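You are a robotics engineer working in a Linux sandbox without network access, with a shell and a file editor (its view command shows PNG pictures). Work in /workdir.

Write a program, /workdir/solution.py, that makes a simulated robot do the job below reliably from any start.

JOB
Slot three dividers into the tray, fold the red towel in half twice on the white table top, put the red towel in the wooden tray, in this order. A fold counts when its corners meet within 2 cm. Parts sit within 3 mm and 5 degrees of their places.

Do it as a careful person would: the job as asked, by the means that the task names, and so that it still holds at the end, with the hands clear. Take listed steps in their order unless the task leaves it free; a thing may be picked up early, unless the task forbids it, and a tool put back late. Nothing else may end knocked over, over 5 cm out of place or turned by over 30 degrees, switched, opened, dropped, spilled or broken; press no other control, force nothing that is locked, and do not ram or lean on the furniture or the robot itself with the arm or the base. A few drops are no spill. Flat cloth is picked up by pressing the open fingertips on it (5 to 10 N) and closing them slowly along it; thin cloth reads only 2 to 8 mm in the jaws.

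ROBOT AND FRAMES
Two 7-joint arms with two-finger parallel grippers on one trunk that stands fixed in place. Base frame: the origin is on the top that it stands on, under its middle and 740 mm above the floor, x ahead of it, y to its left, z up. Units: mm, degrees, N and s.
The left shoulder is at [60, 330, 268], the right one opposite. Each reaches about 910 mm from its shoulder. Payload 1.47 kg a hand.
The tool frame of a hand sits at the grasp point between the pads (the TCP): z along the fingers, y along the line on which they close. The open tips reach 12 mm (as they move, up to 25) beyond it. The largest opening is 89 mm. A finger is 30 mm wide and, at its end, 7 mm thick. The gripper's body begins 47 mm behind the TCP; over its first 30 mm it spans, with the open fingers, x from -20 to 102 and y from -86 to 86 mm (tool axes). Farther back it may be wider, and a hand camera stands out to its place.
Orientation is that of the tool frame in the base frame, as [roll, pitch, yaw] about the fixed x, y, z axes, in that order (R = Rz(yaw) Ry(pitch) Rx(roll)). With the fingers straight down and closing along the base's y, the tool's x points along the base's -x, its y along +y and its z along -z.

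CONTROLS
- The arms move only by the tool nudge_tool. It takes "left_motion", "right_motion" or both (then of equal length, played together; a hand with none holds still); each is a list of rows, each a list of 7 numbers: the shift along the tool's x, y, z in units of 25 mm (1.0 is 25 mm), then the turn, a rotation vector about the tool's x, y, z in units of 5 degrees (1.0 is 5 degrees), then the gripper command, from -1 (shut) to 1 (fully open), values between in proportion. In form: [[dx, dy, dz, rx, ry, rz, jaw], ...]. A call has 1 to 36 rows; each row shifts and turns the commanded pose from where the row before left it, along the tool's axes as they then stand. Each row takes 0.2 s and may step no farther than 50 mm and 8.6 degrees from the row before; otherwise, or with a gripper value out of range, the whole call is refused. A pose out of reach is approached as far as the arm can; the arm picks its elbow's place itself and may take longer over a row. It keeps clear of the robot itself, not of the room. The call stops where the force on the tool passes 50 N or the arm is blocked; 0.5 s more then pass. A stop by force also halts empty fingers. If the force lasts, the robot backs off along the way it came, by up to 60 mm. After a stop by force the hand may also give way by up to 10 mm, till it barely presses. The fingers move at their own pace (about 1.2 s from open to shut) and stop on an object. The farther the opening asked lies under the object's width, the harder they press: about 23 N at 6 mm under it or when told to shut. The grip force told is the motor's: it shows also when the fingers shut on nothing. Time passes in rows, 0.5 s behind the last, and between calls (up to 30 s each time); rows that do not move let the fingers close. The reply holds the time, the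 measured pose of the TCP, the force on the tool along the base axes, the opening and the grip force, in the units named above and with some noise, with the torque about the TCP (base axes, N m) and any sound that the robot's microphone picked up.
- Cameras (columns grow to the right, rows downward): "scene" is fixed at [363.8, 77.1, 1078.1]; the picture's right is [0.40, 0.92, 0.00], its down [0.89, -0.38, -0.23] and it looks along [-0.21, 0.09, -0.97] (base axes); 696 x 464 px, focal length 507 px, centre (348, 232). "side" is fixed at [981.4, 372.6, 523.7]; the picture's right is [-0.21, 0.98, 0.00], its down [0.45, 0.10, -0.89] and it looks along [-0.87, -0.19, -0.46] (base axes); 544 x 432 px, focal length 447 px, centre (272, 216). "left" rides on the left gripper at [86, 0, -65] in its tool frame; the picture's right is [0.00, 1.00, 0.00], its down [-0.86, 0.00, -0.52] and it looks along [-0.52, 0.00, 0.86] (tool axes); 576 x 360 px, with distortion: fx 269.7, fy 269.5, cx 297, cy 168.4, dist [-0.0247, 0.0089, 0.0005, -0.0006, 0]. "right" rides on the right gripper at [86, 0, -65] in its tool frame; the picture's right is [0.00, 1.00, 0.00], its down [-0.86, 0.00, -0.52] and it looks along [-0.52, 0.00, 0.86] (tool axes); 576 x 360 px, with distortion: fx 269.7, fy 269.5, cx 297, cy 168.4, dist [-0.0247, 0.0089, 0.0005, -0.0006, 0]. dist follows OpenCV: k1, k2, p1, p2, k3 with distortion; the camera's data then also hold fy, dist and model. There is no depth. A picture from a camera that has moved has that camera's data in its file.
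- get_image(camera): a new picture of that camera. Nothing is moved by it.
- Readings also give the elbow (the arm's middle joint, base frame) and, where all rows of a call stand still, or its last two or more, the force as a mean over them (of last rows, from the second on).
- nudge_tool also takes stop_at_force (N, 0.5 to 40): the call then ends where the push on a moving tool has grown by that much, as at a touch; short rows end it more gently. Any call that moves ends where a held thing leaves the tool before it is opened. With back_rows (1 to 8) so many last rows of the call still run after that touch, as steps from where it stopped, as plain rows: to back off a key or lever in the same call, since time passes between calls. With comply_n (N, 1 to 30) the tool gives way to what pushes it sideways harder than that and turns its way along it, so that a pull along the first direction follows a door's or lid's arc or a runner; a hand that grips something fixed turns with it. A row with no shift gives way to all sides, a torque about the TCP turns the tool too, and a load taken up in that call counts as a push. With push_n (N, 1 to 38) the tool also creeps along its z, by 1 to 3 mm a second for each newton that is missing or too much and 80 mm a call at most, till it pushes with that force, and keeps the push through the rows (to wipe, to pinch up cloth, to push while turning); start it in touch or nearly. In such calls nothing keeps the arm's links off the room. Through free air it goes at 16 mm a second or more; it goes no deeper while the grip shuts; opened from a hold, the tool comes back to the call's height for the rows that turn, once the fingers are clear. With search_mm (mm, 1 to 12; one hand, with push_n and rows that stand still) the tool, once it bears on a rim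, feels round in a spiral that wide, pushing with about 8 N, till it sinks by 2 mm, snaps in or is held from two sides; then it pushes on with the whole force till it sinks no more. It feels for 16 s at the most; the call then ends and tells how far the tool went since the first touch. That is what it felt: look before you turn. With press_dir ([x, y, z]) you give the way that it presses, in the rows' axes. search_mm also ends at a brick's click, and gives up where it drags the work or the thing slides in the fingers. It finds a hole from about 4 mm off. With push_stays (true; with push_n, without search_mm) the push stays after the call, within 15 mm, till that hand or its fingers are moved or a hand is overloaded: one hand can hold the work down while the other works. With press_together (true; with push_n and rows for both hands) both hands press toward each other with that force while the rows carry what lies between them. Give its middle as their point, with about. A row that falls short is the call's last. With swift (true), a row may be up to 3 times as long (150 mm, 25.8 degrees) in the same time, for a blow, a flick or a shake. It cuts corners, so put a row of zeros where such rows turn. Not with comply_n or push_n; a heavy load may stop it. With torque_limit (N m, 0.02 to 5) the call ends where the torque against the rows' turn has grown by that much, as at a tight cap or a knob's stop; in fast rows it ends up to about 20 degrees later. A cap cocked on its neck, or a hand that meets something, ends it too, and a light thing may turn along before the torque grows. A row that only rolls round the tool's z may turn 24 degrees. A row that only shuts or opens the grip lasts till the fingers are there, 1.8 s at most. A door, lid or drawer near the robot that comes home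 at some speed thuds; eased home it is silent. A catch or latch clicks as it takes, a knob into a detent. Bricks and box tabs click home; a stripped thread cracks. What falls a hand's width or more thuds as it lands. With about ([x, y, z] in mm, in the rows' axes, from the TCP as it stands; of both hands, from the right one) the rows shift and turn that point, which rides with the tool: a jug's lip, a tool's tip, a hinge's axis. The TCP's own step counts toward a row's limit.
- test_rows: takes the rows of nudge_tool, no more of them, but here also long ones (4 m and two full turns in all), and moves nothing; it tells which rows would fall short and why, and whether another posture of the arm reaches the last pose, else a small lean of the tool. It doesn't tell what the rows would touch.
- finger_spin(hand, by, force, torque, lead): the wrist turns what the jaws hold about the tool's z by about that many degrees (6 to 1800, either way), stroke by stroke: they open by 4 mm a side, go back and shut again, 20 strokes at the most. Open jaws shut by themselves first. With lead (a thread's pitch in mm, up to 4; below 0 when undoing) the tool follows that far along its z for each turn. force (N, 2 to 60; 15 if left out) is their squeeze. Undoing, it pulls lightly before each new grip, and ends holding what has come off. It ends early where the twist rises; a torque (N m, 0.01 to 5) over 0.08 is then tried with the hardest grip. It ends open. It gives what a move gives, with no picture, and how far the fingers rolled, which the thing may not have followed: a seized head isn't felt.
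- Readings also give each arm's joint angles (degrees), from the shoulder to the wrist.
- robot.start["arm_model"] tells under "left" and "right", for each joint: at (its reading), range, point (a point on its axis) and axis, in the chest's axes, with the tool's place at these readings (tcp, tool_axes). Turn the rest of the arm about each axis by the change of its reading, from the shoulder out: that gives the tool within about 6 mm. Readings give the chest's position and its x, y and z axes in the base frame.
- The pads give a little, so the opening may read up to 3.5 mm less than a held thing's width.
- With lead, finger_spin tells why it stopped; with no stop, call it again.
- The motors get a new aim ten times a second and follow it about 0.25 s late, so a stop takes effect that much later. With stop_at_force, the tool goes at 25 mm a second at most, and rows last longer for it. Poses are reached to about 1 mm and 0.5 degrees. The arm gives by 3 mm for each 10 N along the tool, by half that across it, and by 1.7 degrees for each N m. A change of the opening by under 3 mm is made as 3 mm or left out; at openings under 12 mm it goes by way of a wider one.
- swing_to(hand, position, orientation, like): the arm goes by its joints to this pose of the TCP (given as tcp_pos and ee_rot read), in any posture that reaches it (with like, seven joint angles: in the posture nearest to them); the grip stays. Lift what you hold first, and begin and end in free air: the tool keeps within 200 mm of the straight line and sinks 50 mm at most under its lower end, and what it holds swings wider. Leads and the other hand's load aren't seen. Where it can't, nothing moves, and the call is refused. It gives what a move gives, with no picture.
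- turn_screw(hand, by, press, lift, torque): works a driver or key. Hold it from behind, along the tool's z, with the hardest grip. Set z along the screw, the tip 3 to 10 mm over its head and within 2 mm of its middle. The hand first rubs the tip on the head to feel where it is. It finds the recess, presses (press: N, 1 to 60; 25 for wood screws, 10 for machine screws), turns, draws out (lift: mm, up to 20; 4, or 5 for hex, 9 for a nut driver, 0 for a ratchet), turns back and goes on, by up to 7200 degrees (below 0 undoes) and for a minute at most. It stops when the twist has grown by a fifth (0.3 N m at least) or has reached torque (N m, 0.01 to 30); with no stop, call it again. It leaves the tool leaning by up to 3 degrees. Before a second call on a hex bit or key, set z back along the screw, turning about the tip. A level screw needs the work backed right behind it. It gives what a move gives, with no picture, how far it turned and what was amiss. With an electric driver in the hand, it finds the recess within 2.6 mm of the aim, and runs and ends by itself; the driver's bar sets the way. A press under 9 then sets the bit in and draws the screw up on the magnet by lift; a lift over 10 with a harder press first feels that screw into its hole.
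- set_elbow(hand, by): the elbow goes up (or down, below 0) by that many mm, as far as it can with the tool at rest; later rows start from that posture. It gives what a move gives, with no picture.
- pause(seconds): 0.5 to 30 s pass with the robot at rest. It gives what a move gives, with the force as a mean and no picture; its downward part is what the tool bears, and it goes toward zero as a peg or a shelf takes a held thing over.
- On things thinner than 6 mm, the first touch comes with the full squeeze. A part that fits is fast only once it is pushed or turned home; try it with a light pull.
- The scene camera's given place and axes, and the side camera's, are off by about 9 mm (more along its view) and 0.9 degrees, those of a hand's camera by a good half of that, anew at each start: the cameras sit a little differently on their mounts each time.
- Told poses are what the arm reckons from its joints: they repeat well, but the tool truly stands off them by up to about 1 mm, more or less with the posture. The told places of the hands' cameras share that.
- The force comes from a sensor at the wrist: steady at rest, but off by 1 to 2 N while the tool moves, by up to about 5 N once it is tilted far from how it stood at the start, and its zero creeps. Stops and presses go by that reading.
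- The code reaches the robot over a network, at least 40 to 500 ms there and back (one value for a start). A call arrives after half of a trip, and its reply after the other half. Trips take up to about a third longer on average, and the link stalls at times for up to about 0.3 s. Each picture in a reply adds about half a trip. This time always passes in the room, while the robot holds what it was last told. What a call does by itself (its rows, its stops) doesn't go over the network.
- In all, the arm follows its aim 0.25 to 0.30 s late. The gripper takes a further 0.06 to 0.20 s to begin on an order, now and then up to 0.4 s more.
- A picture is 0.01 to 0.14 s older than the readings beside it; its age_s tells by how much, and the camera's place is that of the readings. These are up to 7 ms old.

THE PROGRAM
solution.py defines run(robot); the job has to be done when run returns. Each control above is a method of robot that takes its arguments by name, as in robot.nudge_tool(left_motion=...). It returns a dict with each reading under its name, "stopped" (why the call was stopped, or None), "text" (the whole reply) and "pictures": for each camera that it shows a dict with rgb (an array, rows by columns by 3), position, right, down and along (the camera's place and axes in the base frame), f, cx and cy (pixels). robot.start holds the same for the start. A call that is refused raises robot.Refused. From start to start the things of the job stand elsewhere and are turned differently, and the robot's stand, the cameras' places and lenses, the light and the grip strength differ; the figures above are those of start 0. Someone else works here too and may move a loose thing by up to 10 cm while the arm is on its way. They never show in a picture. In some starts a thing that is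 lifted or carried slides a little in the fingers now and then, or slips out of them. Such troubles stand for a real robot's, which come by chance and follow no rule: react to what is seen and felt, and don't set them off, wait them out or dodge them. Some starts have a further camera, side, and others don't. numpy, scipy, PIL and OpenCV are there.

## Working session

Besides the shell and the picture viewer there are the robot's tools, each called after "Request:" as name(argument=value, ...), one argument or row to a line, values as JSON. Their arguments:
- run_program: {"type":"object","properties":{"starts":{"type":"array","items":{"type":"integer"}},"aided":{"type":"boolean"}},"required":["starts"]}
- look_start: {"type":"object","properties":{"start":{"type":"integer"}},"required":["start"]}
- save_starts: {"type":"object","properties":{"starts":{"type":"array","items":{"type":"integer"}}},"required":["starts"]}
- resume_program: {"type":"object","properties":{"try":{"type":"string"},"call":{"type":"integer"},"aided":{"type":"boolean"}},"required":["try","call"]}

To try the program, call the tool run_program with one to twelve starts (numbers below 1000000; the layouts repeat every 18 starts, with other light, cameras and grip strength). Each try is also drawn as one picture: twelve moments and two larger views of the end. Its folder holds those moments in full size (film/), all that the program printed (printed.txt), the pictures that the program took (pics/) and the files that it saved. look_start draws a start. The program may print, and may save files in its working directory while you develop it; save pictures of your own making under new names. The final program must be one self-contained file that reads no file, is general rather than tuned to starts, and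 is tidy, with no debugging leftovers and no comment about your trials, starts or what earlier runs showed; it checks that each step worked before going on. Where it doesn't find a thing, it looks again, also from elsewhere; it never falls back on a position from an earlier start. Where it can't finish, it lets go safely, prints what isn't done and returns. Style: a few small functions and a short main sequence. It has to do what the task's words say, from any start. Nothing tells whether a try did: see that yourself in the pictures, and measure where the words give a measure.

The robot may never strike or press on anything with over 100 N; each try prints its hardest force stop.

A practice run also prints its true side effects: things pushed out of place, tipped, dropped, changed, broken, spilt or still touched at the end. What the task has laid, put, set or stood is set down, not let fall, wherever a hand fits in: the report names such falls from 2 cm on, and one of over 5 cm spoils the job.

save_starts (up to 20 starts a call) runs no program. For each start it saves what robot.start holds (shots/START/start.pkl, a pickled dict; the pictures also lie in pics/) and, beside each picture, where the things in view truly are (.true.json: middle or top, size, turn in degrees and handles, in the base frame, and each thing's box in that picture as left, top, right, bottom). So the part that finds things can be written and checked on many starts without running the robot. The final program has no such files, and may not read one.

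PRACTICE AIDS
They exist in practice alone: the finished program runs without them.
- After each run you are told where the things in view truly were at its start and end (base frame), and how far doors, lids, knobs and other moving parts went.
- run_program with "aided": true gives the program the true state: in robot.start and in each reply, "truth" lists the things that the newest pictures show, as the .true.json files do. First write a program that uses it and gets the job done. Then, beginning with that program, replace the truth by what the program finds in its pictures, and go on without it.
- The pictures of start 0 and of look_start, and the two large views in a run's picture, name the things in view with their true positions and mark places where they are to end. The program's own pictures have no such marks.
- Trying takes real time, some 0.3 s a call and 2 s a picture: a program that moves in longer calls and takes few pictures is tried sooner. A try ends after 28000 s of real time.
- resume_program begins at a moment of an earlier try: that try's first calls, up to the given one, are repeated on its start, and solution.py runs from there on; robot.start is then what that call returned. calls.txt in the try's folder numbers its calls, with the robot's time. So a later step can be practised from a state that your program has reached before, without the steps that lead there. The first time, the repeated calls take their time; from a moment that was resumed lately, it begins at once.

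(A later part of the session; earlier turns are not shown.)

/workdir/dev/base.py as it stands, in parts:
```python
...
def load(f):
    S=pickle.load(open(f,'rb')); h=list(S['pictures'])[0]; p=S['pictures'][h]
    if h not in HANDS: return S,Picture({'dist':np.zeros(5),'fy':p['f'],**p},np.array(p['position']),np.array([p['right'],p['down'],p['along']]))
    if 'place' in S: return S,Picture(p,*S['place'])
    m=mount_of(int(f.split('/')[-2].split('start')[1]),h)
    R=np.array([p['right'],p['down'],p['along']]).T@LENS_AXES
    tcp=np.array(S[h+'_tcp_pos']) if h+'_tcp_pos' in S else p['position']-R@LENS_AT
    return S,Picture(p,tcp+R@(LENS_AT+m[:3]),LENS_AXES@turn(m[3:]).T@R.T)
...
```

```bash
cd /workdir; cat dev/tv.py; echo ------; cat dev/cam.py
```

```text
# ---------------------------------------------------------------- seeing the towel
LONG, SHORT, CHECK = 430., 320., 45.
MARGINS = ((39, 29), (39, 19), (29, 19), (29, 29))    # per corner: first stripe along its long and its short edge
Corner = namedtuple('Corner', 'point inward name flaw gap')


def lifted(xy, z):
    return np.concatenate([xy, np.full(np.shape(xy)[:-1] + (1,), z)], -1)


def grid(xs, ys):
    return np.stack(np.meshgrid(xs, ys, indexing='ij'), -1).astype(float)


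def redness(pic, xy, z=2.):
    _, red, yellow = pic.colour
    return pick(red - yellow * .8, pic.project(lifted(xy, z)))


def towel_outline(pic, z=2.):
    """The towel's outline at height z, a point every millimetre."""
    xy = grid(np.arange(-100, 650, 1.), np.arange(-760, 760, 1.))
    mask = (redness(pic, xy, z) > .42).astype(np.uint8)
    mask = cv2.morphologyEx(mask, cv2.MORPH_OPEN, np.ones((3, 3)))
    mask = cv2.morphologyEx(mask, cv2.MORPH_CLOSE, cv2.getStructuringElement(cv2.MORPH_ELLIPSE, (23, 23)))
    contours = [c for c in cv2.findContours(mask, cv2.RETR_EXTERNAL, cv2.CHAIN_APPROX_NONE)[0] if cv2.contourArea(c) > 900]
    need(contours, 'the towel is not in view')
    contour = max(contours, key=cv2.contourArea)[:, 0]
    points = gaussian_filter1d(xy[contour[:, 1], contour[:, 0]], 1., axis=0, mode='wrap')
    way = np.r_[0, np.cumsum(np.linalg.norm(np.diff(points, axis=0), axis=1))]
    points = np.stack([np.interp(np.arange(way[-1]), way, c) for c in points.T], 1)
    return points[::int(np.sign(cv2.contourArea(points.astype(np.float32), True)))]


def tips(outline, arm=30):
    """The outline's sharp convex points, each with the bearing that leads inward."""
    behind, ahead = np.roll(outline, arm, 0) - outline, np.roll(outline, -arm, 0) - outline
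    angle = (bearing(behind.T) - bearing(ahead.T)) % 360
    sharp = (angle == minimum_filter1d(angle, arm + 5, mode='wrap')) & (angle < 135)
    return zip(outline[sharp], (bearing(ahead.T) + angle / 2)[sharp])


def plaid(s, first):
    """Redness at distance s inside an edge whose first stripe lies at `first`."""
    return (.25 + .75 * np.clip((np.abs(wrap(s - first, CHECK)) - 5.2) / 4 + .5, 0, 1)) * np.clip(s / 3 + .5, 0, 1)


def corner_near(pic, spot, hand):
    """The tip of the outline near a spot that best matches one of the towel's corners; `flaw` is under 1 for a true one."""
    s, wide = np.arange(-14, 72., 2), np.arange(-52, 86., 2)
    mask = np.float32((s[:, None] + s > 30) | (np.minimum(s[:, None], s) < -2))
    kinds = [(name, np.float32(np.outer(*[plaid(s, first) for first in margins[::SIDE[hand]]]))) for name, margins in enumerate(MARGINS)]
    outline, found = towel_outline(pic), [Corner(spot, 0, 0, np.inf, 0)]
    for tip, inward in tips(outline):
        for angle in inward + np.arange(-26, 27, 2) if np.linalg.norm(tip - spot) < 70 else ():
            ways = quadrant(angle - 45).T
            patch = np.nan_to_num(redness(pic, tip + grid(wide, wide) @ ways), nan=.6)
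            patch = np.float32(np.clip(patch / max(.5, np.percentile(patch[30:, 30:], 80)), 0, 1))
            power = cv2.matchTemplate(patch ** 2, mask, cv2.TM_CCORR)
            for name, pattern in kinds:
                errors = power - 2 * cv2.matchTemplate(patch, pattern * mask, cv2.TM_CCORR) + np.sum(pattern ** 2 * mask)
                error, _, at, _ = cv2.minMaxLoc(errors)
                point = tip + (2 * np.array(at[::-1]) + wide[0] - s[0]) @ ways
                found.append(Corner(point, wrap(angle), name, np.sqrt(max(error, 0) / mask.sum()) / .15,
                                    np.linalg.norm(outline - point, axis=1).min()))
    return min(found, key=lambda corner: corner.flaw)


def red_mask(pic):
    """The largest red patch of a picture, with its pale stripes filled in."""
    _, red, yellow = pic.colour
    red = cv2.medianBlur(red - 1.2 * np.maximum(yellow, 0), 3)
    mask = cv2.morphologyEx(np.uint8(red > .13), cv2.MORPH_CLOSE, cv2.getStructuringElement(cv2.MORPH_ELLIPSE, (11, 11)))
    labels = cv2.connectedComponents(mask)[1]
    sizes = np.bincount(labels[red > .45], minlength=1)
    sizes[0] = 200
    return (labels == sizes.argmax()) & (mask > 0)


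def hanging_tips(pic):
    """Rays to the lowest points of the towel, lowest first, in a picture that is upside down."""
    mask = red_mask(pic)
    rows = gaussian_filter1d(np.where(mask.any(0), mask.argmax(0), 360.), .7) + 1e-6 * np.arange(mask.shape[1])
    columns = np.flatnonzero((rows == minimum_filter1d(rows, 25)) & mask.any(0))
    pixels = sorted(((u, mask[:, u].argmax()) for u in columns), key=lambda pixel: pixel[1])[:4]
    return pic.rays(pixels) if pixels else []


def lowest_tip(pics, axis):
    """The lowest tip of a towel that hangs about an upright axis, and how wide it looks in each picture; or None."""
    points = [meeting([pic.position for pic in pics], rays) for rays in product(*map(hanging_tips, pics))]
    points = [(tip[2] + 5 * miss, tip) for tip, miss in points if miss < 12 and np.linalg.norm(tip[:2] - axis) < 140]
    if not points:
        return None
    tip = min(points, key=lambda point: point[0])[1]
    across = np.arange(-45, 46.)[:, None]
    return tip, [np.nansum(pick(np.float32(red_mask(pic)), pic.project(tip + [0, 0, 25] + across * pic.axes[0]))) for pic in pics]


def stripe_place(profile, s):
    """Where a profile of redness, sampled at the places s, has its pale stripes; and how clear they are."""
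    wave = np.mean((np.mean(profile) - profile) * np.exp(2j * np.pi * s / CHECK)) / np.mean(profile)
    return np.angle(wave) / 2 / np.pi * CHECK, abs(wave)


def stripe_at_edge(pic, guess, outward):
    """Where the stripe nearest to `guess` meets the towel's edge, and the bearing out of that edge; or None."""
    way = (towel_outline(pic) - guess) @ quadrant(outward)
    near = (np.abs(way[:, 1]) < 40) & (np.abs(way[:, 0]) < 70)
    if near.sum() < 50:
        return None
    slope, offset = np.polyfit(way[near, 1], way[near, 0], 1)
    point, outward = guess + offset * unit(outward), outward - np.degrees(np.arctan(slope))
    s = np.arange(-CHECK, CHECK)
    place, clear = stripe_place(redness(pic, point + grid(np.arange(-40, -5, 3), s) @ quadrant(outward).T).mean(0), s)
    log('stripe', guess, point, outward, place, clear) #D
    return (point + place * unit(outward + 90), outward) if clear > .12 else None


def rectangle(outline):
    """Middle, heading and size of the smallest rectangle round an outline, and the share of it that is filled."""
    heading = wrap(cv2.minAreaRect(np.float32(outline))[2], 90)
    low, high = np.percentile(outline @ quadrant(heading), [8, 92], axis=0)
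    return quadrant(heading) @ (low + high) / 2, heading, high - low, cv2.contourArea(np.float32(outline)) / np.prod(high - low)


def corner_stack(pic, ways, name, z):
    """The folded towel's outer corner toward two ways (columns), and how far short of it corner `name` lies on top."""
    way = towel_outline(pic, z) @ ways
    tip = way[way.sum(1).argmax()]
    edges = way[np.linalg.norm(way - tip, axis=1) < 35].max(0)
    s = np.arange(CHECK) + 14
    patch = redness(pic, (edges - grid(s, s)) @ ways.T, z)
    return ways @ edges, np.array([stripe_place(patch.mean(1 - i), s - MARGINS[name][i] - 14)[0] + 14 for i in (0, 1)])
------


# ---------------------------------------------------------------- cameras
LENS_AT = np.array([86., 0., -64.5])
LENS_AXES = np.array([[0., 1., 0.], [-.856, 0., -.517], [-.517, 0., .856]])
FINGER = np.array([[[-12.6, 43.67, -20], [-12.6, 43.67, 6]], [[-10, 43.73, 11.2], [10, 43.55, 10.92]],
                   [[16.8, 46.9, 10.5], [16.8, 48.9, 10.55]], [[17.5, 50.3, 7], [17.5, 50.3, 0]],
                   [[10, 56.8, -9], [10, 56.9, -18]]])       # outline of an open finger as its camera sees it


def turn(rotvec):
    return Rotation.from_rotvec(rotvec, degrees=True).as_matrix()


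class Picture:
    def __init__(self, data, position, axes):
        self.data, self.position, self.axes = data, position, axes

    @cached_property
    def gray(self):
        return cv2.GaussianBlur(self.data['rgb'].astype(np.float32).mean(2), (0, 0), .6)

    @cached_property
    def colour(self):
        """Per pixel: log brightness, redness and yellowness, all zero on the white table."""
        L = np.log(cv2.GaussianBlur(self.data['rgb'].astype(np.float32), (0, 0), .7) + 4)
        light, red, yellow = L.mean(2), L[..., 0] - L[..., 1], L[..., 1] - L[..., 2]
        white = light > np.percentile(light, 80)
        return [c - np.median(c[white]) for c in (light, red, yellow)]

    @cached_property
    def pale(self):
        """Per pixel: about 1 on the dividers' pale wood and 0 on all else."""
        light, red, yellow = self.colour
        return np.maximum((yellow - 1.5 * red) * np.exp(light) / .15, -.2)

    @cached_property
    def brown(self):
        light, red, _ = self.colour
        return np.float32((light < -.45) & (np.abs(cv2.blur(red, (3, 3)) - .36) < .24))

    def project(self, points):
        d = self.data
        Y = (points - self.position) @ self.axes.T
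        x, y = (Y[..., i] / np.maximum(Y[..., 2], 1e-3) for i in (0, 1))
        k1, k2, p1, p2, _ = d['dist']
        r2 = np.minimum(x * x + y * y, 4)
        g = 1 + r2 * (k1 + r2 * k2)
        return np.stack([d['f'] * (x * g + 2 * p1 * x * y + p2 * (r2 + 2 * x * x)) + d['cx'],
                         d['fy'] * (y * g + p1 * (r2 + 2 * y * y) + 2 * p2 * x * y) + d['cy']], -1)

    def rays(self, pixels):
        d = self.data
        K = np.array([[d['f'], 0, d['cx']], [0, d['fy'], d['cy']], [0, 0, 1]])
        flat = cv2.undistortPoints(np.array(pixels, float).reshape(-1, 1, 2), K, np.array(d['dist'], float))[:, 0]
        rays = np.c_[flat, np.ones(len(flat))] @ self.axes
        return rays / np.linalg.norm(rays, axis=1, keepdims=True)

    def hit(self, pixels, z):
        """Points at height z that these pixels show."""
        rays = self.rays(pixels)
        return self.position + rays * ((z - self.position[2]) / rays[:, 2:])


def meeting(origins, rays):
    """The point nearest to some rays, and its mean distance from them."""
    across = [np.eye(3) - np.outer(ray, ray) for ray in rays]
    point = np.linalg.solve(sum(across), sum(A @ origin for A, origin in zip(across, origins)))
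    return point, np.mean([np.linalg.norm(A @ (point - origin)) for A, origin in zip(across, origins)])


def pick(image, pixels):
    """Values of an image at pixel places; NaN outside of it."""
    flat = pixels.reshape(-1, 2).T[::-1]
    return map_coordinates(image, flat, order=1, cval=np.nan).reshape(pixels.shape[:-1])


def along(segments, spacing, least=2):
    """Points on line segments, and for each a point a little farther on."""
    points = [(a + (b - a) * s, a + (b - a) * (s + .001)) for a, b in segments
              for n in [int(np.linalg.norm(b - a) / spacing) + least] for s in (np.arange(n) + .5) / n]
    return np.array(points).transpose(1, 0, 2)


def normals(pixels, onward):
    t = onward - pixels
    return t[:, ::-1] * [1, -1] / np.linalg.norm(t, axis=1, keepdims=True)


def steepest(image, pixels, normal, reach):
    """Places near `pixels` where the image rises most steeply along `normal`, and that slope."""
    s = np.arange(-reach - .5, reach + .6, .25)
    profile = pick(image, pixels[:, None] + normal[:, None] * s[:, None])
    slope = gaussian_filter1d(np.nan_to_num(np.gradient(profile, .25, axis=1)), 2.5, axis=1)
    k, i = slope[:, 1:-1].argmax(1) + 1, np.arange(len(pixels))
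    a, b, c = slope[i, k - 1], slope[i, k], slope[i, k + 1]
    offset = s[k] + .25 * np.clip((a - c) / np.minimum(2 * (a - 2 * b + c), -1e-9), -1, 1)
    return pixels + normal * offset[:, None], b * np.isfinite(profile).all(1)


def fit_edges(views, guess, reaches, prior, least):
    """Fit parameters so that model edges lie on rising edges of images; gives them and the share of edge found.

    `views` lists (image, model); model(q) gives pixels on the edges and pixels a little farther on, clockwise.
    """
    q = np.array(guess, float)
    for reach in reaches:
        found = []
        for image, model in views:
            pixels, onward = model(q)
            normal = normals(pixels, onward)
            found.append((model, normal, *steepest(image, pixels, normal, reach)))

        def miss(p):
            return np.concatenate([((model(p)[0] - seen) * normal).sum(1) * (slope > least)
                                   for model, normal, seen, slope in found] + [(p - guess) * prior])

        fit = least_squares(miss, q, loss='cauchy', f_scale=reach / 6, diff_step=1e-5, max_nfev=30)
        q = fit.x
    slopes = np.concatenate([f[3] for f in found])
    return q, np.sum((slopes > least) & (np.abs(fit.fun[:len(slopes)]) < .8)) / max(1, np.sum(slopes != 0))


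def find_mount(shots):
    """Shift and turn of a hand camera on its mount, from pictures of its own open fingers."""
    outline = along(np.r_[FINGER, FINGER[:, ::-1] * [1, -1, 1]], 1.2)

    def model(m):
        return Picture(shots[0], LENS_AT + m[:3], LENS_AXES @ turn(m[3:]).T).project(outline)

    images = [Picture(shot, None, None).gray for shot in shots]
    light, normal = np.log(np.max(images, axis=0) + 5), normals(*model(np.zeros(6)))

    def contrast(m):
        pixels = model(m)[0]
        return np.nansum(np.minimum(pick(light, pixels + 4 * normal) - pick(light, pixels - 4 * normal), .4))

    shifts = product(range(-14, 15, 2), range(-14, 15, 2), range(-12, 13, 4))
    guess = max((np.r_[LENS_AXES.T @ shift, 0, 0, 0] for shift in shifts), key=contrast)
    return fit_edges([(image, model) for image in images], guess, (7, 4, 2.5), [0, 0, 0, .6, .6, .6], 3)


def box(*size):
    return np.array(list(product((-.5, .5), repeat=3))) * size


def outline_of(pic, corners, middle, axes):
    """The edges of a convex body that bound it in a picture, clockwise, in the body's own axes."""
    Y = (middle + corners @ axes.T - pic.position) @ pic.axes.T
    hull = cv2.convexHull((Y[:, :2] / Y[:, 2:]).astype(np.float32), returnPoints=False)[:, 0]
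    return np.stack([corners[hull], corners[np.roll(hull, -1)]], 1)
```

```bash
cd /workdir; cat dev/dv.py; echo ------; cat dev/div.py
```

```text
# ---------------------------------------------------------------- seeing the tray and the dividers
TRAY, DIVIDER = box(374, 215, 40), np.r_[box(198, 6, 40), box(190, 6, 48)]
SLOTS = (147.5, 112.5, 77.5)                          # from the tray's middle
Tray = namedtuple('Tray', 'middle heading')           # the heading leads toward the slots
Divider = namedtuple('Divider', 'middle axes share')  # axes: length, thickness and height, as of a tool that holds its faces
Hold = namedtuple('Hold', 'hand offset pitch by_edges')


def best_patch(pic, image, z, spot, reach, sizes, pull=0.):
    """Contrast, middle, heading and width of the level rectangle that stands out most; `pull` favours one through `spot`."""
    s = np.arange(-reach, reach + 1, 2.)
    plan = np.float32(np.nan_to_num(pick(image, pic.project(lifted(spot + grid(s, s), z))), nan=.3))
    found = []
    for heading in range(-90, 90, 2):
        turned = cv2.warpAffine(plan, cv2.getRotationMatrix2D((reach / 2, reach / 2), -heading, 1), plan.shape)
        for size in sizes:
            cells = np.int32(size)[::-1] // 4 * 2 + 1
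            inner, outer = (cv2.boxFilter(turned, -1, n, normalize=False) for n in (cells, cells + 10))
            contrast = inner / cells.prod() - (outer - inner) / ((cells + 10).prod() - cells.prod())
            i, j = np.unravel_index(np.argmax(contrast - pull * np.abs(s)), plan.shape)
            found.append((contrast[i, j] - pull * abs(s[j]), contrast[i, j], spot + quadrant(heading) @ s[[i, j]], heading, size[1]))
    return max(found, key=lambda patch: patch[0])[1:]


def see_tray(pic, known=None):
    """The tray in a picture, or None. Its slots lie at the end with the pale ribs, or at the same end as known."""
    spot = known.middle if known else pic.hit([[297, 168]], 40)[0, :2]
    contrast, middle, heading, _ = best_patch(pic, pic.brown, 40, spot, 380 if known else 520, [(376, 216)])
    log('tray', contrast, middle, heading) #D
    if contrast < .4:
        return None
    outline = along(outline_of(pic, TRAY, np.r_[middle, 20], turn([0, 0, heading])), 3)

    def model(q):
        return pic.project(np.r_[q[:2], 20] + outline @ turn([0, 0, q[2]]).T)

    q, _ = fit_edges([(-cv2.blur(pic.brown, (3, 3)), model)], np.r_[middle, heading], (14, 5), .05, .1)
    q, share = fit_edges([(pic.gray, model)], q, (3, 1.5), .05, 4)
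    log('rim', np.round(q, 2).tolist(), share) #D
    if known:
        return Tray(q[:2], heading_near(q[2], known.heading))
    ribs = grid(np.arange(66, 160, 2), [-95, -92, 92, 95])
    lights = [pick(pic.colour[0], pic.project(lifted(q[:2] + ribs @ quadrant(q[2] + end).T, 38))) for end in (0, 180)]
    ripples = [np.nan_to_num(np.diff(light, axis=0)).std() for light in lights]
    log('ribs', ripples) #D
    return Tray(q[:2], q[2] + 180 * np.argmax(ripples))


def fit_divider(pics, middle, axes, reaches, prior, shine=0.):
    """Refine a divider's place on its outline; `prior` holds back its shift, its turn and how much thicker it may look.

    `shine` lets brightness count beside colour, for a dark background.
    """
    def model(pic):
        outline = along(outline_of(pic, DIVIDER, middle, axes), 3, 5)
        return lambda q: pic.project(middle + (q[:3] + outline * [1, 1 + q[6] / 6, 1] @ turn(q[3:6]).T) @ axes.T)

    images = [-np.minimum(pic.pale, 1 if not shine else .7) - shine * pic.gray / np.percentile(pic.gray, 90) for pic in pics]
    for reach in reaches:
        q, share = fit_edges(list(zip(images, map(model, pics))), np.zeros(7), [reach], np.array(prior), .08)
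        middle, axes = middle + axes @ q[:3], axes @ turn(q[3:6])
    return Divider(middle, axes, share)


def in_slot(tray, slot):
    """A divider as it sits in a slot, its length pointing away from the robot."""
    heading = heading_near(tray.heading + 90, 90 * np.sign(tray.middle[1]))
    return Divider(np.r_[tray.middle + slot * unit(tray.heading), 30], attitude(heading), 1.)


def is_seated(pic, place):
    """Whether a divider's top edge shows all along a slot, and no farther."""
    x = np.arange(-106, 107.)
    top = pick(pic.pale, pic.project(place.middle + lifted(grid(x, np.arange(-3, 4)), -24) @ place.axes.T)).max(1) > .2
    log('seated', top[np.abs(x) < 92].mean(), x[top].min(initial=0), x[top].max(initial=0)) #D
    return top[np.abs(x) < 92].mean() > .9 and top[np.abs(x) > 101].sum() < 3


def spot_divider(pic, spot, reach, seated, pull=0.):
    """Rough middle, heading and width of a divider that isn't one of the seated ones, or None."""
    image = np.clip(pic.pale / .6, 0, 1)
    for middle, axes, _ in seated:
        cv2.fillConvexPoly(image, cv2.convexHull(np.int32(pic.project(middle + box(204, 12, 52) @ axes.T))), 0)
    contrast, *patch = best_patch(pic, image, 30, spot, reach, ((214, 7), (214, 20), (200, 34), (182, 44)), pull)
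    log('spot', contrast, *patch) #D
    return patch if contrast > .35 else None


def held_divider(pic, tcp, axes, hold):
    """The divider in the fingers, from its edges and the front end that the hand's own camera sees."""
    x, axes = np.arange(10, 88, .5), axes @ turn([0, -hold.pitch, 0])
    middle, bottom = (20, 23) if hold.by_edges else (25, 49)
    strip = pick(pic.pale, pic.project(tcp + lifted(grid(x, [-1, 0, 1]), bottom) @ axes.T)).mean(1)
    end = x[np.argmax(np.cumsum(np.clip(np.nan_to_num(strip), 0, .6) - .25))]
    return fit_divider([pic], tcp + axes @ [end - 99, 0, middle], axes @ turn([90 * hold.by_edges, 0, 0]), (8, 4, 2), [.02, .1, .1, 1, .1, .1, 30], 2)
------


# ---------------------------------------------------------------- handling the dividers
# `side` is 1 where the tray stands on the left and -1 where it stands on the right.
CARRY = 200.    # height at which a divider clears all things, even if it hangs askew


def lookouts(rig, side):
    """Pictures from high up that cover the table between them."""
    near, far = HANDS[::side]
    for hand, x, y in ((near, 390, -40), (near, 380, 330), (near, 330, 620), (near, 520, 100), (far, 390, -330)):
        rig.stand_clear(OTHER[hand])
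        yield rig.look(hand, [x, y * side], 450)


def find_tray(rig):
    for x in (400, 330, 480):
        for hand in HANDS:
            tray = see_tray(rig.look(hand, [x, 480 * SIDE[hand]], 500))
            if tray:
                return see_tray(rig.look(hand, tray.middle + [0, 60 * SIDE[hand]], 420, 90 * SIDE[hand])) or tray
    raise Setback('the tray is not in view')


def inspect_tray(rig, tray):
    """The tray as it stands now, the dividers that are seated in it by their slots, and the picture."""
    side = int(np.sign(tray.middle[1]))
    for height in (330, 450, 330, 330):
        above = in_slot(tray, SLOTS[1]).middle + in_slot(tray, 0).axes @ [60, 0, 0]
        pic = rig.look(HANDS[::side][0], above, height, 90 * side)
        seen = see_tray(pic, tray)
        if seen and np.linalg.norm(seen.middle - tray.middle) < 25:
            return seen, {slot: in_slot(seen, slot) for slot in SLOTS if is_seated(pic, in_slot(seen, slot))}, pic
        tray = seen or find_tray(rig)
    raise Setback('the tray is not in view')


def pose_for(hold, middle, axes):
    """The tool's pose that holds a divider that way; `axes` are the divider's length, the way between the fingers and the way along them."""
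    return pose_of(hold.hand, middle + axes @ [hold.offset, 0, -20 if hold.by_edges else -25], axes @ turn([0, hold.pitch, 0]))


def best_grasp(side, divider):
    """How to take a divider, and the tool's pose for it: by its edges if it lies flat, else by its faces."""
    by_edges, found = abs(divider.axes[2, 1]) > .7, []
    hands, down = HANDS[::-side if by_edges else side], divider.axes[:, 1 if by_edges else 2]
    for (offset, pitch), hand, way in product(((30, 0), (60, 0), (80, -20)), hands, (1, -1)):
        x, z, hold = divider.axes[:, 0] * way, down * -np.sign(down[2]), Hold(hand, offset, pitch, by_edges)
        pose = pose_for(hold, divider.middle, np.c_[x, np.cross(z, x), z])
        wrist, camera = backed(pose, 180)[:2], pose[:2] + 105 * x[:2]
        own, twist = wrist - SHOULDER[hand], abs(wrap(pose[3] - bearing(wrist - SHOULDER[hand])))
        room = min(0, np.hypot(*own) - 215, 700 - np.hypot(*own), np.linalg.norm(wrist - SHOULDER[OTHER[hand]]) - 148, 2 * (145 - twist),
                   np.hypot(*wrist) - 140, max(wrist[0] - 65, wrist[1] * SIDE[hand]),
                   *[np.linalg.norm(point - post) - 105 for post in (0, *SHOULDER.values()) for point in (camera, pose[:2])])
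        found.append((hands.index(hand) + offset / 100 - pitch / 10 + twist / 1000 - room, hold, pose))
    return min(found, key=lambda grasp: grasp[0])[1:]


def locate_divider(rig, side, patch, seated):
    """Look at a divider from right above it, and from both sides too if it doesn't stand upright."""
    near, far = HANDS[::side]
    hand = near if np.linalg.norm(patch[0] - SHOULDER[near]) < 720 else far
    rig.stand_clear(OTHER[hand])

    def view(across):
        ahead = wrap(heading, 180) if np.linalg.norm(spot - SHOULDER[hand]) > 300 else heading_near(heading, bearing(spot - SHOULDER[hand]))
        return rig.look(hand, spot + quadrant(ahead) @ [30, across], 260, ahead, 20)

    for _ in range(3):
        spot, heading, _ = patch
        pic = view(0)
        patch = spot_divider(pic, spot, 260, seated, .004) or spot_divider(pic, spot, 260, seated)
        need(patch, 'a divider was lost from view')
        if np.linalg.norm(patch[0] - spot) < 12 and abs(wrap(patch[1] - heading, 180)) < 15:
            break
    spot, heading, width = patch
    if width < 25:
        return fit_divider([pic], np.r_[spot, 29], attitude(heading), (14, 7, 3, 2), [.02, .05, 3, 9, 3, .05, .1])
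    pics = [pic, view(70), view(-70)]
    fits = [fit_divider(pics, pic.hit(pic.project(np.r_[spot, 30]), z)[0], attitude(heading, 0, roll), (22, 12, 6, 3, 2), [.02] * 6 + [9])
            for z in (5, 30, 55) for roll in (-45, 0, 45, 90)]
    return max(fits, key=lambda fit: fit.share)


def backed(pose, distance):
    return np.r_[pose[:3] - distance * attitude(*pose[3:])[:, 2], pose[3:]]


def bring(rig, hand, *poses, arc=False):
    for pose in poses:
        need(rig.move({hand: pose}, 35, arc) and rig.holds(hand), 'a divider slipped or was out of reach')


def hand_over(rig, hold):
    """Pass a divider to the other hand, which takes it by its faces at the free end."""
    giver, taken = hold.hand, Hold(OTHER[hold.hand], 62, 0, False)
    rig.park(taken.hand)
    pose = pose_for(hold, np.array([310, 0, 150]), attitude(180, 0, 45 * hold.by_edges * SIDE[giver]))
    bring(rig, giver, [300, 0, CARRY, rig.pose(giver)[3], hold.pitch], pose)
    for _ in range(3):
        held = held_divider(rig.picture(giver), rig.read(giver, 'tcp_pos'), rig.axes(giver), hold)
        log('to hand over', held.middle, angles_of(held.axes), held.share); dv(rig) #D
        x, z = -held.axes[:, 0], held.axes[:, 2] * -np.sign(held.axes[2, 2])
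        pose = pose_for(taken, held.middle, np.c_[x, np.cross(z, x), z])
        rig.grip({taken.hand: 50})
        rig.swing(taken.hand, backed(pose, 80) + [40, 0, 0, 0, 0, 0])
        rig.move({taken.hand: backed(pose, 60)})
        if rig.move({taken.hand: pose}, 15, stop_at_force=8):
            rig.grip({taken.hand: 0})
        show(rig, 'handed') #D
        if rig.holds(taken.hand):
            withdraw(rig, giver, 70 if hold.by_edges else 40)
            return taken
        withdraw(rig, taken.hand, 50)
        need(rig.holds(giver), 'a divider slipped')
    raise Setback('a divider was missed by the other hand')


def withdraw(rig, hand, opening):
    """Open a hand and take it away from the other one."""
    rig.grip({hand: opening})
    rig.move({hand: backed(rig.pose(hand), 70)}, 25)
    rig.move({hand: [300, 160 * SIDE[hand], 300, rig.pose(hand)[3]]})
    rig.stand_clear(hand)


def fetch_divider(rig, side, pic, seated):
    """Get a divider that isn't seated into the hand on the tray's side, upright and held by its faces."""
    near, far = HANDS[::side]
    patches = (spot_divider(pic, pic.hit([[297, 168]], 30)[0, :2], 460, seated) for pic in chain([pic], lookouts(rig, side)))
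    patch = next(filter(None, patches), None)
    need(patch, 'no further divider is in view')
    divider = locate_divider(rig, side, patch, seated)
    hold, pose = best_grasp(side, divider)
    hand, width, opening = (hold.hand, 47, 64) if hold.by_edges else (hold.hand, 6, 26)
    log('divider', divider.middle, divider.share, hold, pose); dv(rig) #D
    rig.stand_clear(OTHER[hand])
    rig.jaw[hand] = opening
    rig.swing(hand, backed(pose, 90))
    need(rig.move({hand: backed(pose, 40)}, 25), 'a divider is out of reach')
    rig.move({hand: backed(pose, -3 * hold.by_edges)}, 5 if hold.by_edges else 12, stop_at_force=3 if hold.by_edges else 6)
    if hold.by_edges:
        rig.move({hand: backed(rig.pose(hand), 3)})
    rig.grip({hand: 0})
    show(rig, 'gripped') #D
    if abs(rig.read(hand, 'gripper_width') - width) > 4:
        rig.grip({hand: opening})
    rig.shift(hand, CARRY, 20)
    need(rig.holds(hand), 'a divider was missed')
    while hold.by_edges or hold.pitch or hold.hand == far:
        hold = hand_over(rig, hold)
    return hold


def insert_divider(rig, hold, tray, slot):
    """Lower the held divider into a slot; where it lands on a rim or rib, lift it, look again and try a little to the side."""
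    hand, side, lever = hold.hand, SIDE[hold.hand], 0
    if rig.pose(hand)[1] * side < 200:
        bring(rig, hand, [360, 220 * side, CARRY, 10 * side], arc=True)
    for along, across in ((0, 0), (0, 0), (1.5, 0), (0, 1.7), (0, -1.7), (3, 0), (1.5, 3), (1.5, -3)):
        for _ in range(3):
            place, known = in_slot(tray, slot), tray
            rig.swing(hand, [*(place.middle[:2] + 30 * place.axes[:2, 0]), CARRY, bearing(place.axes[:, 0]), 10])
            need(rig.holds(hand), 'a divider slipped')
            pic = rig.picture(hand)
            tray = see_tray(pic, known)
            need(tray, 'the tray was lost from view')
            if np.linalg.norm(tray.middle - known.middle) < 10:
                break
        tcp, axes, place = rig.read(hand, 'tcp_pos'), rig.axes(hand), in_slot(tray, slot)
        held = held_divider(pic, tcp, axes, hold)
        log('held', axes.T @ (held.middle - tcp), Rotation.from_matrix(axes.T @ held.axes).as_rotvec(degrees=True), held.share, 'place', place.middle); dv(rig, hand) #D
        need(held.share > .5 and (tcp - held.middle) @ held.axes[:, 2] > -41 and abs(held.axes[:, 0] @ axes[:, 2]) < .25, 'a divider slid in the fingers')
        back = place.axes @ held.axes.T
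        seat = place.middle + place.axes @ [-along * np.sign(lever), across, 0] + back @ (tcp - held.middle)
        above, below = (pose_of(hand, seat + [0, 0, z], back @ axes) for z in (44, -4))
        bring(rig, hand, above, above)
        log('above', rig.pose(hand) - above) #D
        before = rig.read(hand, 'wrist_torque')
        rig.move({hand: below}, 4, stop_at_force=10)
        lever = (rig.read(hand, 'wrist_torque') - before) @ place.axes[:, 1]
        show(rig, 'down %.1f lever %.2f' % (rig.pose(hand)[2] - seat[2], lever)) #D
        if rig.pose(hand)[2] < seat[2] + 8 or not rig.holds(hand):
            return rig.grip({hand: 22})
        rig.move({hand: above}, 15)
    raise Setback('a divider did not go into its slot')


def set_down(rig, hand, tray):
    """Stand a held divider on the tray's free floor, or else lower it to the table's middle, and let go."""
    if SIDE[hand] * tray.middle[1] > 0 and rig.read(hand, 'gripper_width') < 10:
        heading = heading_near(tray.heading, 0)
        pose = [*(tray.middle - 55 * unit(tray.heading) + 35 * unit(heading)), CARRY, heading]
    else:
        pose = [320, 120 * np.sign(tray.middle[1]), CARRY, -40 * SIDE[hand]]
    rig.shift(hand, CARRY)
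    rig.swing(hand, pose)
    if rig.holds(hand):
        rig.shift(hand, 20, 5, stop_at_force=6)
        show(rig, 'set down') #D
        rig.grip({hand: rig.read(hand, 'gripper_width') + 20})


def slot_dividers(rig, tray):
    """Fill the tray's slots; gives the tray as it stands then."""
    side = int(np.sign(tray.middle[1]))
    for _ in range(14):
        for hand in HANDS:
            if rig.pose(hand)[2] < 140:
                rig.shift(hand, 150, 20)
        rig.stand_clear(HANDS[::side][1])
        tray, seated, pic = inspect_tray(rig, tray)
        if len(seated) == len(SLOTS):
            return tray
        try:
            hold = fetch_divider(rig, side, pic, list(seated.values()))
            insert_divider(rig, hold, tray, next(slot for slot in SLOTS if slot not in seated))
        except Setback as setback:
            log('SETBACK', setback, rig.state['t'], _C[0]) #D
            for hand in rig.holders():
                set_down(rig, hand, tray)
    raise Setback('the dividers are not all in their slots')
```

```bash
cd /workdir; ls -lt dev/x*.py | head -12; cat dev/xr2.py | head -70; ls runs | tail -32 | tr '\n' ' '
```

```text
-rw-r--r-- 1 agent agent 1641 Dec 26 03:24 dev/xf.py
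-rw-r--r-- 1 agent agent 1050 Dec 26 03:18 dev/xs.py
-rw-r--r-- 1 agent agent 3170 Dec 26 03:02 dev/xr.py
-rw-r--r-- 1 agent agent 3147 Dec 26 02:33 dev/xr2.py
-rw-r--r-- 1 agent agent 1952 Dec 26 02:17 dev/xp.py
-rw-r--r-- 1 agent agent  224 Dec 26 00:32 dev/x15.py
-rw-r--r-- 1 agent agent  539 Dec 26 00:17 dev/x16.py
-rw-r--r-- 1 agent agent  824 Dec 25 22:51 dev/x8.py
-rw-r--r-- 1 agent agent  905 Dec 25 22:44 dev/x14.py
-rw-r--r-- 1 agent agent 1099 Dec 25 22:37 dev/x13.py
-rw-r--r-- 1 agent agent 1302 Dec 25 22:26 dev/x12.py
-rw-r--r-- 1 agent agent 1211 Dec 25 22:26 dev/xl.py
def outer_corner(outline, ways):
    way = outline @ ways
    tip = way[way.sum(1).argmax()]
    return ways @ np.percentile(way[np.linalg.norm(way - tip, axis=1) < 35], 85, axis=0)

def second_fold(rig, side):
    near, far = HANDS[::side]
    out, inset = {near: -1, far: 1}, {near: 10, far: 26}
    outline = towel_outline(rig.look(near, [380, 80 * side], 300), 3)
    ends = {hand: outer_corner(outline, np.diag([out[hand], -side])) for hand in out}
    log('ends', ends)
    need(pinch(rig, {hand: [*(ends[hand] + [-inset[hand] * out[hand], 31 * side]), 90 - 90 * out[hand]] for hand in out}, 68, 7, (0, side), 2.3), 'missed')
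    rig.picture(far, 'pinched')
    span = rig.pose(far)[0] - rig.pose(near)[0]
    reach = ends[far][0] - rig.pose(far)[0]
    aim = {near: np.array([208., 195 * side]), far: np.array([208. + span, 195 * side])}

    def at(short, z, roll=0):
        return {hand: [*(aim[hand] - [0, short * side]), z, 90 - 90 * out[hand], 0, -roll * side * out[hand] * (1 if hand == far else .5)] for hand in out}

    carry(rig, [at(170, 90), at(195, 150), at(165, 125)])
    for short, z in ((105, 80),):
        carry(rig, [at(short, z)], 10)
        seen = {hand: outer_corner(towel_outline(rig.picture(hand)), np.diag([out[hand], side])) for hand in out}
        log('seen', seen)
        aim = {far: seen[far] - [reach, 0], near: np.array([seen[far][0] - reach - span, seen[near][1]])}
    carry(rig, [at(78, 58, 15), at(54, 38, 25)], 8)
    rig.picture(far, 'laid'); show(rig)
    rig.jaw = dict.fromkeys(HANDS, 70)
    rig.move(at(62, 34), 4)
    rig.picture(far, 'off')
    rig.move(at(-25, 33), 7)
    rig.picture(far, 'swept')
    rig.move(at(-40, 80), 12)
    rig.picture(far, 'lifted'); rig.picture(near, 'lifted')
    rig.move(at(90, 220))
    rig.park(far)

def stow(rig, side, place):
    hand = HANDS[::side][0]
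    centre, heading, size, _ = rectangle(towel_outline(rig.look(hand, [370, 110 * side], 300), 5))
    log('packet', centre, heading, size)
    spot = centre - (size[1] / 2 - 28) * unit(heading + 90 * side)
    need(pinch(rig, {hand: [*spot, heading + 180]}, 72, 6, unit(heading + 90 * side), 4.5), 'the folded towel was not caught')
    rig.picture(hand, 'spine')
    def at(xy, z, h): return {hand: [*xy, z, h]}
    mid = np.array([290., 150 * side])
    for a in (0, 30, 60, 90, 120, 150, 180):
        h = 180 * side + a * side
        carry(rig, [at(mid + [0, a / 3 * side] + (55 + a / 4) * unit(h + 90 * side), 55, h)], 14)
    rig.picture(hand, 'turned')
    carry(rig, [at([place[0], 390 * side], 100, 0), at([place[0], 470 * side], 100, 0)], 12)
    rig.picture(hand, 'rim')
    carry(rig, [at([place[0], 510 * side], 80, 0), at([place[0], 545 * side], 60, 0), at([place[0], 590 * side], 42, 0)], 10)
    rig.picture(hand, 'in')
    rig.grip({hand: 36}, 3)
    rig.move(at([place[0], 590 * side], 110, 0), 12)
    rig.look(hand, place + [40, 0], 280)

@guarded
def run(robot):
    rig = resumed(robot); rig.truth = robot.start.get('truth', [])
    second_fold(rig, 1)
    C = truth(rig, 'folded')
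    if np.linalg.norm(C[:, None] - C, axis=2).max() < 35: stow(rig, 1, np.array([275., 550]))
055_start7 055_start8 056_start14 057_start8 058_start14 058_start6 058_start7 058_start8 059_start8 060_start8 061_start8 062_start8 063_start8 064_start8 065_start8 066_start8 067_start8 068_start8 069_start8 070_start8 071_start8 072_start8 073_start8 074_start8 075_start8 076_start8 077_start8 078_start8 079_start8 080_start8 081_start8 082_start8 
```

```bash
cd /workdir; python3 - <<'E'
import pickle,glob
f=sorted(glob.glob('runs/081*/snap*'))[-1]
d=pickle.load(open(f,'rb'))
for t in d['truth']:
    if 'towel' in t['name']: print(t)
E
for r in 066 067 068 069 070 071 072 073 074 075; do echo == $r; grep -h " T " runs/${r}_*/log.txt | tail -2 | cut -c1-170; done
```

```text
{'name': 'red towel', 'centre': [359.0, 223.0, 5.0], 'corners': [[222.0, 233.0, 2.0], [305.0, 94.0, 7.0], [488.0, 212.0, 9.0], [404.0, 345.0, 1.0]], 'top_z': 23.0, 'own_corners': [[404.0, 343.0, 9.0], [413.0, 339.0, 1.0], [404.0, 345.0, 1.0], [411.0, 333.0, 21.0]], 'lies_open': 0.26}
== 066
  T #12 open t 360.1 call 31 ([[413, 44, 12], [430, 29, 12], [420, 10, 1], [412, 62, 4]], 0.28, 41.0, 'spread', 52)
  T #13 run t 373.8 call 38 ([[413, 44, 11], [430, 29, 12], [420, 10, 1], [412, 62, 4]], 0.28, 41.0, 'spread', 52)
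== 067
  T #12 open t 367.3 call 31 ([[408, 100, 5], [426, 122, 11], [372, 46, 1], [403, 116, 3]], 0.29, 36.0, 'spread', 93)
  T #13 run t 380.9 call 38 ([[408, 100, 5], [423, 123, 12], [372, 46, 1], [403, 116, 3]], 0.29, 36.0, 'spread', 93)
== 068
  T #7 laid t 414.0 call 25 ([[286, 427, 5], [378, 622, 36], [347, 356, 11], [318, 353, 1]], 0.24, 73.0, 'spread', 277)
  T #8 run t 422.8 call 30 ([[286, 426, 4], [378, 622, 8], [347, 356, 11], [318, 353, 1]], 0.25, 71.0, 'spread', 275)
== 069
  T #11 off t 361.3 call 26 ([[411, 194, 18], [430, 189, 1], [427, 200, 1], [409, 167, 23]], 0.26, 29.0, 'spread', 43)
  T #12 run t 372.8 call 32 ([[411, 194, 18], [430, 189, 1], [427, 200, 1], [409, 167, 23]], 0.26, 29.0, 'spread', 43)
== 070
  T #21 in t 419.9 call 69 ([[182, 494, 21], [180, 491, 9], [176, 451, 20], [191, 511, 27]], 0.25, 49.0, 'spread', 62)
  T #22 stow t 428.7 call 74 ([[182, 498, 21], [181, 494, 9], [176, 452, 7], [190, 515, 27]], 0.26, 47.0, 'spread', 67)
== 071
  T #23 in t 417.8 call 72 ([[174, 479, 15], [174, 476, 9], [174, 480, 32], [175, 485, 26]], 0.21, 49.0, 'spread', 23)
  T #24 stow t 425.3 call 77 ([[174, 479, 15], [174, 476, 9], [174, 479, 32], [175, 484, 27]], 0.22, 47.0, 'spread', 23)
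== 072
  T #17 in t 413.0 call 64 ([[167, 500, 16], [172, 487, 9], [168, 468, 7], [228, 587, 56]], 0.22, 68.0, 'spread', 141)
  T #18 stow t 421.8 call 69 ([[167, 505, 16], [172, 492, 9], [168, 473, 7], [213, 602, 36]], 0.24, 57.0, 'spread', 139)
== 073
  T #12 high t 407.6 call 58 ([[437, 48, 46], [416, 221, 36], [444, 216, 8], [424, 58, 34]], 0.38, 83.0, 'spread', 174)
  T #13 flat t 417.4 call 63 ([[437, -2, 1], [429, 247, 1], [452, 232, 11], [415, 27, 4]], 0.44, 29.0, 'spread', 249)
== 074
  T #15 in t 401.8 call 57 ([[184, 471, 18], [172, 474, 8], [173, 466, 7], [184, 514, 28]], 0.22, 57.0, 'spread', 53)
  T #16 stow t 410.7 call 62 ([[183, 475, 19], [171, 478, 8], [172, 470, 7], [182, 518, 29]], 0.27, 35.0, 'spread', 53)
== 075
  T #10 lifted t 352.9 call 31 ([[399, -91, 2], [401, -47, 16], [407, -5, 8], [400, -86, 1]], 0.24, 25.0, 'spread', 86)
  T #11 secondfold t 356.6 call 34 ([[399, -91, 2], [401, -47, 16], [407, -5, 8], [400, -86, 1]], 0.24, 25.0, 'spread', 86)
```

```bash
cd /workdir; cat dev/zz.py; ls runs/081_start8/ | head -30; grep " T " runs/081_start8/log.txt | cut -c1-150
```

```text
exec(open('/workdir/dev/base.py').read())
ims=[]
for f in sys.argv[2:]:
    f,box_=f.split('@'); f=glob.glob('/workdir/runs/'+f)[0]
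    s,pic=load(f); im=pic.data['rgb'][:,:,::-1]; x0,y0,x1,y1=map(int,box_.split(','))
    im=np.clip(im*(210/np.percentile(im,90)),0,255).astype(np.uint8)[y0:y1,x0:x1]
    k=float(sys.argv[1])/im.shape[0]; ims.append(cv2.resize(im,None,fx=k,fy=k,interpolation=cv2.INTER_CUBIC)[:int(sys.argv[1])])
h=min(i.shape[0] for i in ims); cv2.imwrite('/workdir/view/a.png',np.hstack([i[:h] for i in ims]))
calls.txt
film
film.png
log.txt
pics
printed.txt
snap_001_left_end.pkl
snap_002_left_lifted.pkl
snap_003_left_end.pkl
snap_004_left_lifted.pkl
snap_005_left_end.pkl
snap_006_left_lifted.pkl
snap_007_left_end.pkl
snap_008_left_lifted.pkl
snap_009_left_pressed.pkl
snap_010_left_lifted.pkl
snap_011_left_sideview.pkl
solution.py
  T #1 end t 391.6 call 6 ([[422, 247, 11], [429, 239, 1], [424, 249, 1], [421, 225, 24]], 0.26, 25.0, 'spread', 33)
  T #2 lifted t 393.2 call 8 ([[422, 247, 11], [429, 239, 1], [424, 249, 1], [421, 225, 24]], 0.26, 25.0, 'spread', 33)
  T #3 end t 399.5 call 12 ([[422, 248, 10], [429, 240, 1], [424, 249, 1], [422, 235, 22]], 0.26, 25.0, 'spread', 25)
  T #4 lifted t 400.9 call 14 ([[422, 248, 10], [429, 240, 1], [424, 249, 1], [422, 235, 22]], 0.26, 25.0, 'spread', 25)
  T #5 end t 407.3 call 18 ([[418, 268, 9], [425, 261, 1], [420, 270, 1], [421, 257, 21]], 0.26, 25.0, 'spread', 23)
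  T #6 lifted t 408.7 call 20 ([[418, 268, 9], [425, 261, 1], [420, 270, 1], [421, 257, 21]], 0.26, 25.0, 'spread', 23)
  T #7 end t 414.9 call 24 ([[404, 343, 12], [412, 339, 1], [405, 345, 1], [411, 331, 24]], 0.26, 24.0, 'spread', 27)
  T #8 lifted t 416.3 call 26 ([[403, 343, 10], [412, 338, 1], [404, 345, 1], [410, 333, 22]], 0.26, 23.0, 'spread', 24)
  T #9 pressed t 422.5 call 30 ([[404, 343, 3], [414, 339, 2], [405, 345, 1], [408, 338, 13]], 0.26, 23.0, 'spread', 14)
  T #10 lifted t 424.5 call 32 ([[404, 343, 9], [413, 339, 1], [404, 345, 1], [411, 333, 21]], 0.26, 23.0, 'spread', 24)
  T #11 sideview t 431.5 call 36 ([[404, 343, 9], [413, 339, 1], [404, 345, 1], [411, 333, 21]], 0.26, 23.0, 'spread', 24)
```

```bash
cd /workdir; python3 dev/zz.py 420 '081*/snap_011*@130,60,460,300' '081*/snap_008*@170,60,430,300'
```

```text
(no output)
```

View /workdir/view/a.png

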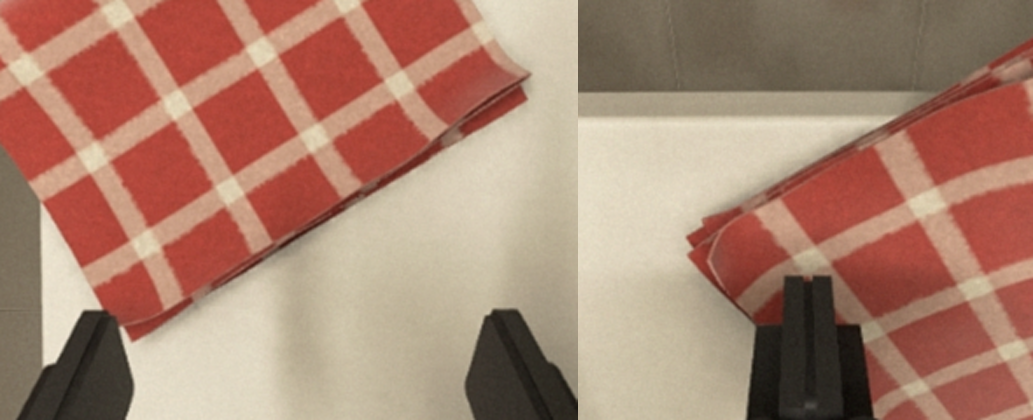

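```bash
cd /workdir; grep -E " T | S " runs/078_start8/log.txt | cut -c1-190; grep -n "def smooth" -A22 runs/078_start8/solution.py | head -50
```

```text
  S down t 388.6 call 4 | l [392 142  29   0   0   4] F[1.1, -0.1, 2.0] w0.0 | r [ 320 -480  400    0   10    0] F[-0.4, -0.1, 0.6] w29.7 stopped in row 7 (left hand): the force on the tool 
  S spread t 392.4 call 5 | l [392 178  26   0   0   4] F[0.9, 0.1, 0.5] w71.7 | r [ 320 -480  400    0   10    0] F[-0.3, 0.0, 0.6] w29.7 
  T #1 spread t 392.4 call 6 ([[420, 203, 11], [428, 192, 1], [424, 204, 1], [420, 170, 24]], 0.26, 24.0, 'spread', 41)
  T #2 lifted t 394.2 call 8 ([[421, 203, 11], [428, 192, 1], [424, 204, 1], [422, 172, 22]], 0.26, 22.0, 'spread', 38)
  S down t 400.8 call 12 | l [236 142  28   0   0   4] F[0.9, 0.3, 2.0] w0.0 | r [ 320 -480  400    0   10    0] F[-0.5, -0.1, 0.6] w29.7 stopped in row 7 (left hand): the force on the tool 
  S spread t 404.7 call 13 | l [236 178  24   0   0   3] F[0.6, -0.6, 2.6] w72.0 | r [ 320 -480  400    0   10    0] F[-0.4, 0.0, 0.7] w29.7 
  T #3 spread t 404.7 call 14 ([[420, 203, 11], [427, 193, 1], [424, 204, 1], [422, 172, 22]], 0.26, 22.0, 'spread', 38)
  T #4 lifted t 406.5 call 16 ([[420, 203, 11], [427, 193, 1], [424, 204, 1], [422, 172, 22]], 0.27, 22.0, 'spread', 38)
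  T #5 sideview t 412.0 call 19 ([[420, 203, 11], [427, 193, 1], [424, 204, 1], [422, 172, 22]], 0.27, 22.0, 'spread', 38)
  T #6 stow t 417.8 call 22 ([[420, 203, 11], [427, 193, 1], [424, 204, 1], [422, 172, 22]], 0.27, 22.0, 'spread', 38)
  S closed t 431.0 call 27 | l [320 103  29 178   0   2] F[0.1, -1.3, 5.5] w6.7 | r [ 320 -480  400    0   10    0] F[-0.3, 0.0, 0.6] w29.7 
  S pinched t 432.3 call 28 | l [320 106  45 178   0   0] F[0.9, 0.5, 0.0] w6.4 | r [ 320 -480  400    0   10    0] F[-0.4, -0.1, 0.6] w29.7 
  T #7 spine t 432.3 call 29 ([[425, 191, 13], [430, 181, 1], [429, 193, 1], [424, 167, 18]], 0.19, 56.0, 'spread', 31)
  T #8 turned t 443.5 call 37 ([[186, 231, 13], [181, 243, 1], [181, 231, 1], [190, 257, 21]], 0.18, 65.0, 'spread', 34)
  T #9 rim t 448.0 call 40 ([[175, 405, 3], [171, 416, 2], [173, 404, 1], [178, 407, 38]], 0.15, 110.0, 'spread', 37)
  T #10 in t 453.2 call 44 ([[176, 494, 18], [174, 499, 7], [180, 481, 8], [175, 527, 29]], 0.2, 52.0, 'spread', 50)
  T #11 stow t 460.5 call 49 ([[175, 492, 17], [173, 497, 7], [179, 480, 8], [173, 522, 27]], 0.23, 48.0, 'spread', 46)
1034:def smooth(rig, hand, xy, side):
1035-    rig.jaw[hand] = 0
1036-    rig.swing(hand, [*xy, 100, 0, 0, 4 * side]); rig.grip({hand: 0})
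1037-    rig.move({hand: [*xy, 45, 0, 0, 4 * side]}, 25)
1038-    rig.move({hand: [*xy, 15, 0, 0, 4 * side]}, 4, stop_at_force=3); show(rig, 'down')
1039-    rig.grip({hand: 72}, 16, (0, 36 * side), push_n=4); show(rig, 'spread')
1040-    rig.picture(hand, 'spread')
1041-    rig.shift(hand, 80, 12)
1042-    rig.picture(hand, 'lifted')
1043-
1044-@guarded
1045-def run(robot):
1046-    rig = resumed(robot); rig.truth = robot.start.get('truth', [])
1047-    h = 'left'
1048-    smooth(rig, h, (392, 143), 1)
1049-    smooth(rig, h, (235, 143), 1)
1050-    rig.shift(h, 130)
1051-    rig.swing(h, [330, 290, 110, -90, 30]); rig.picture(h, 'sideview')
1052-    stow(rig, 1, np.array([274., 550]))
```

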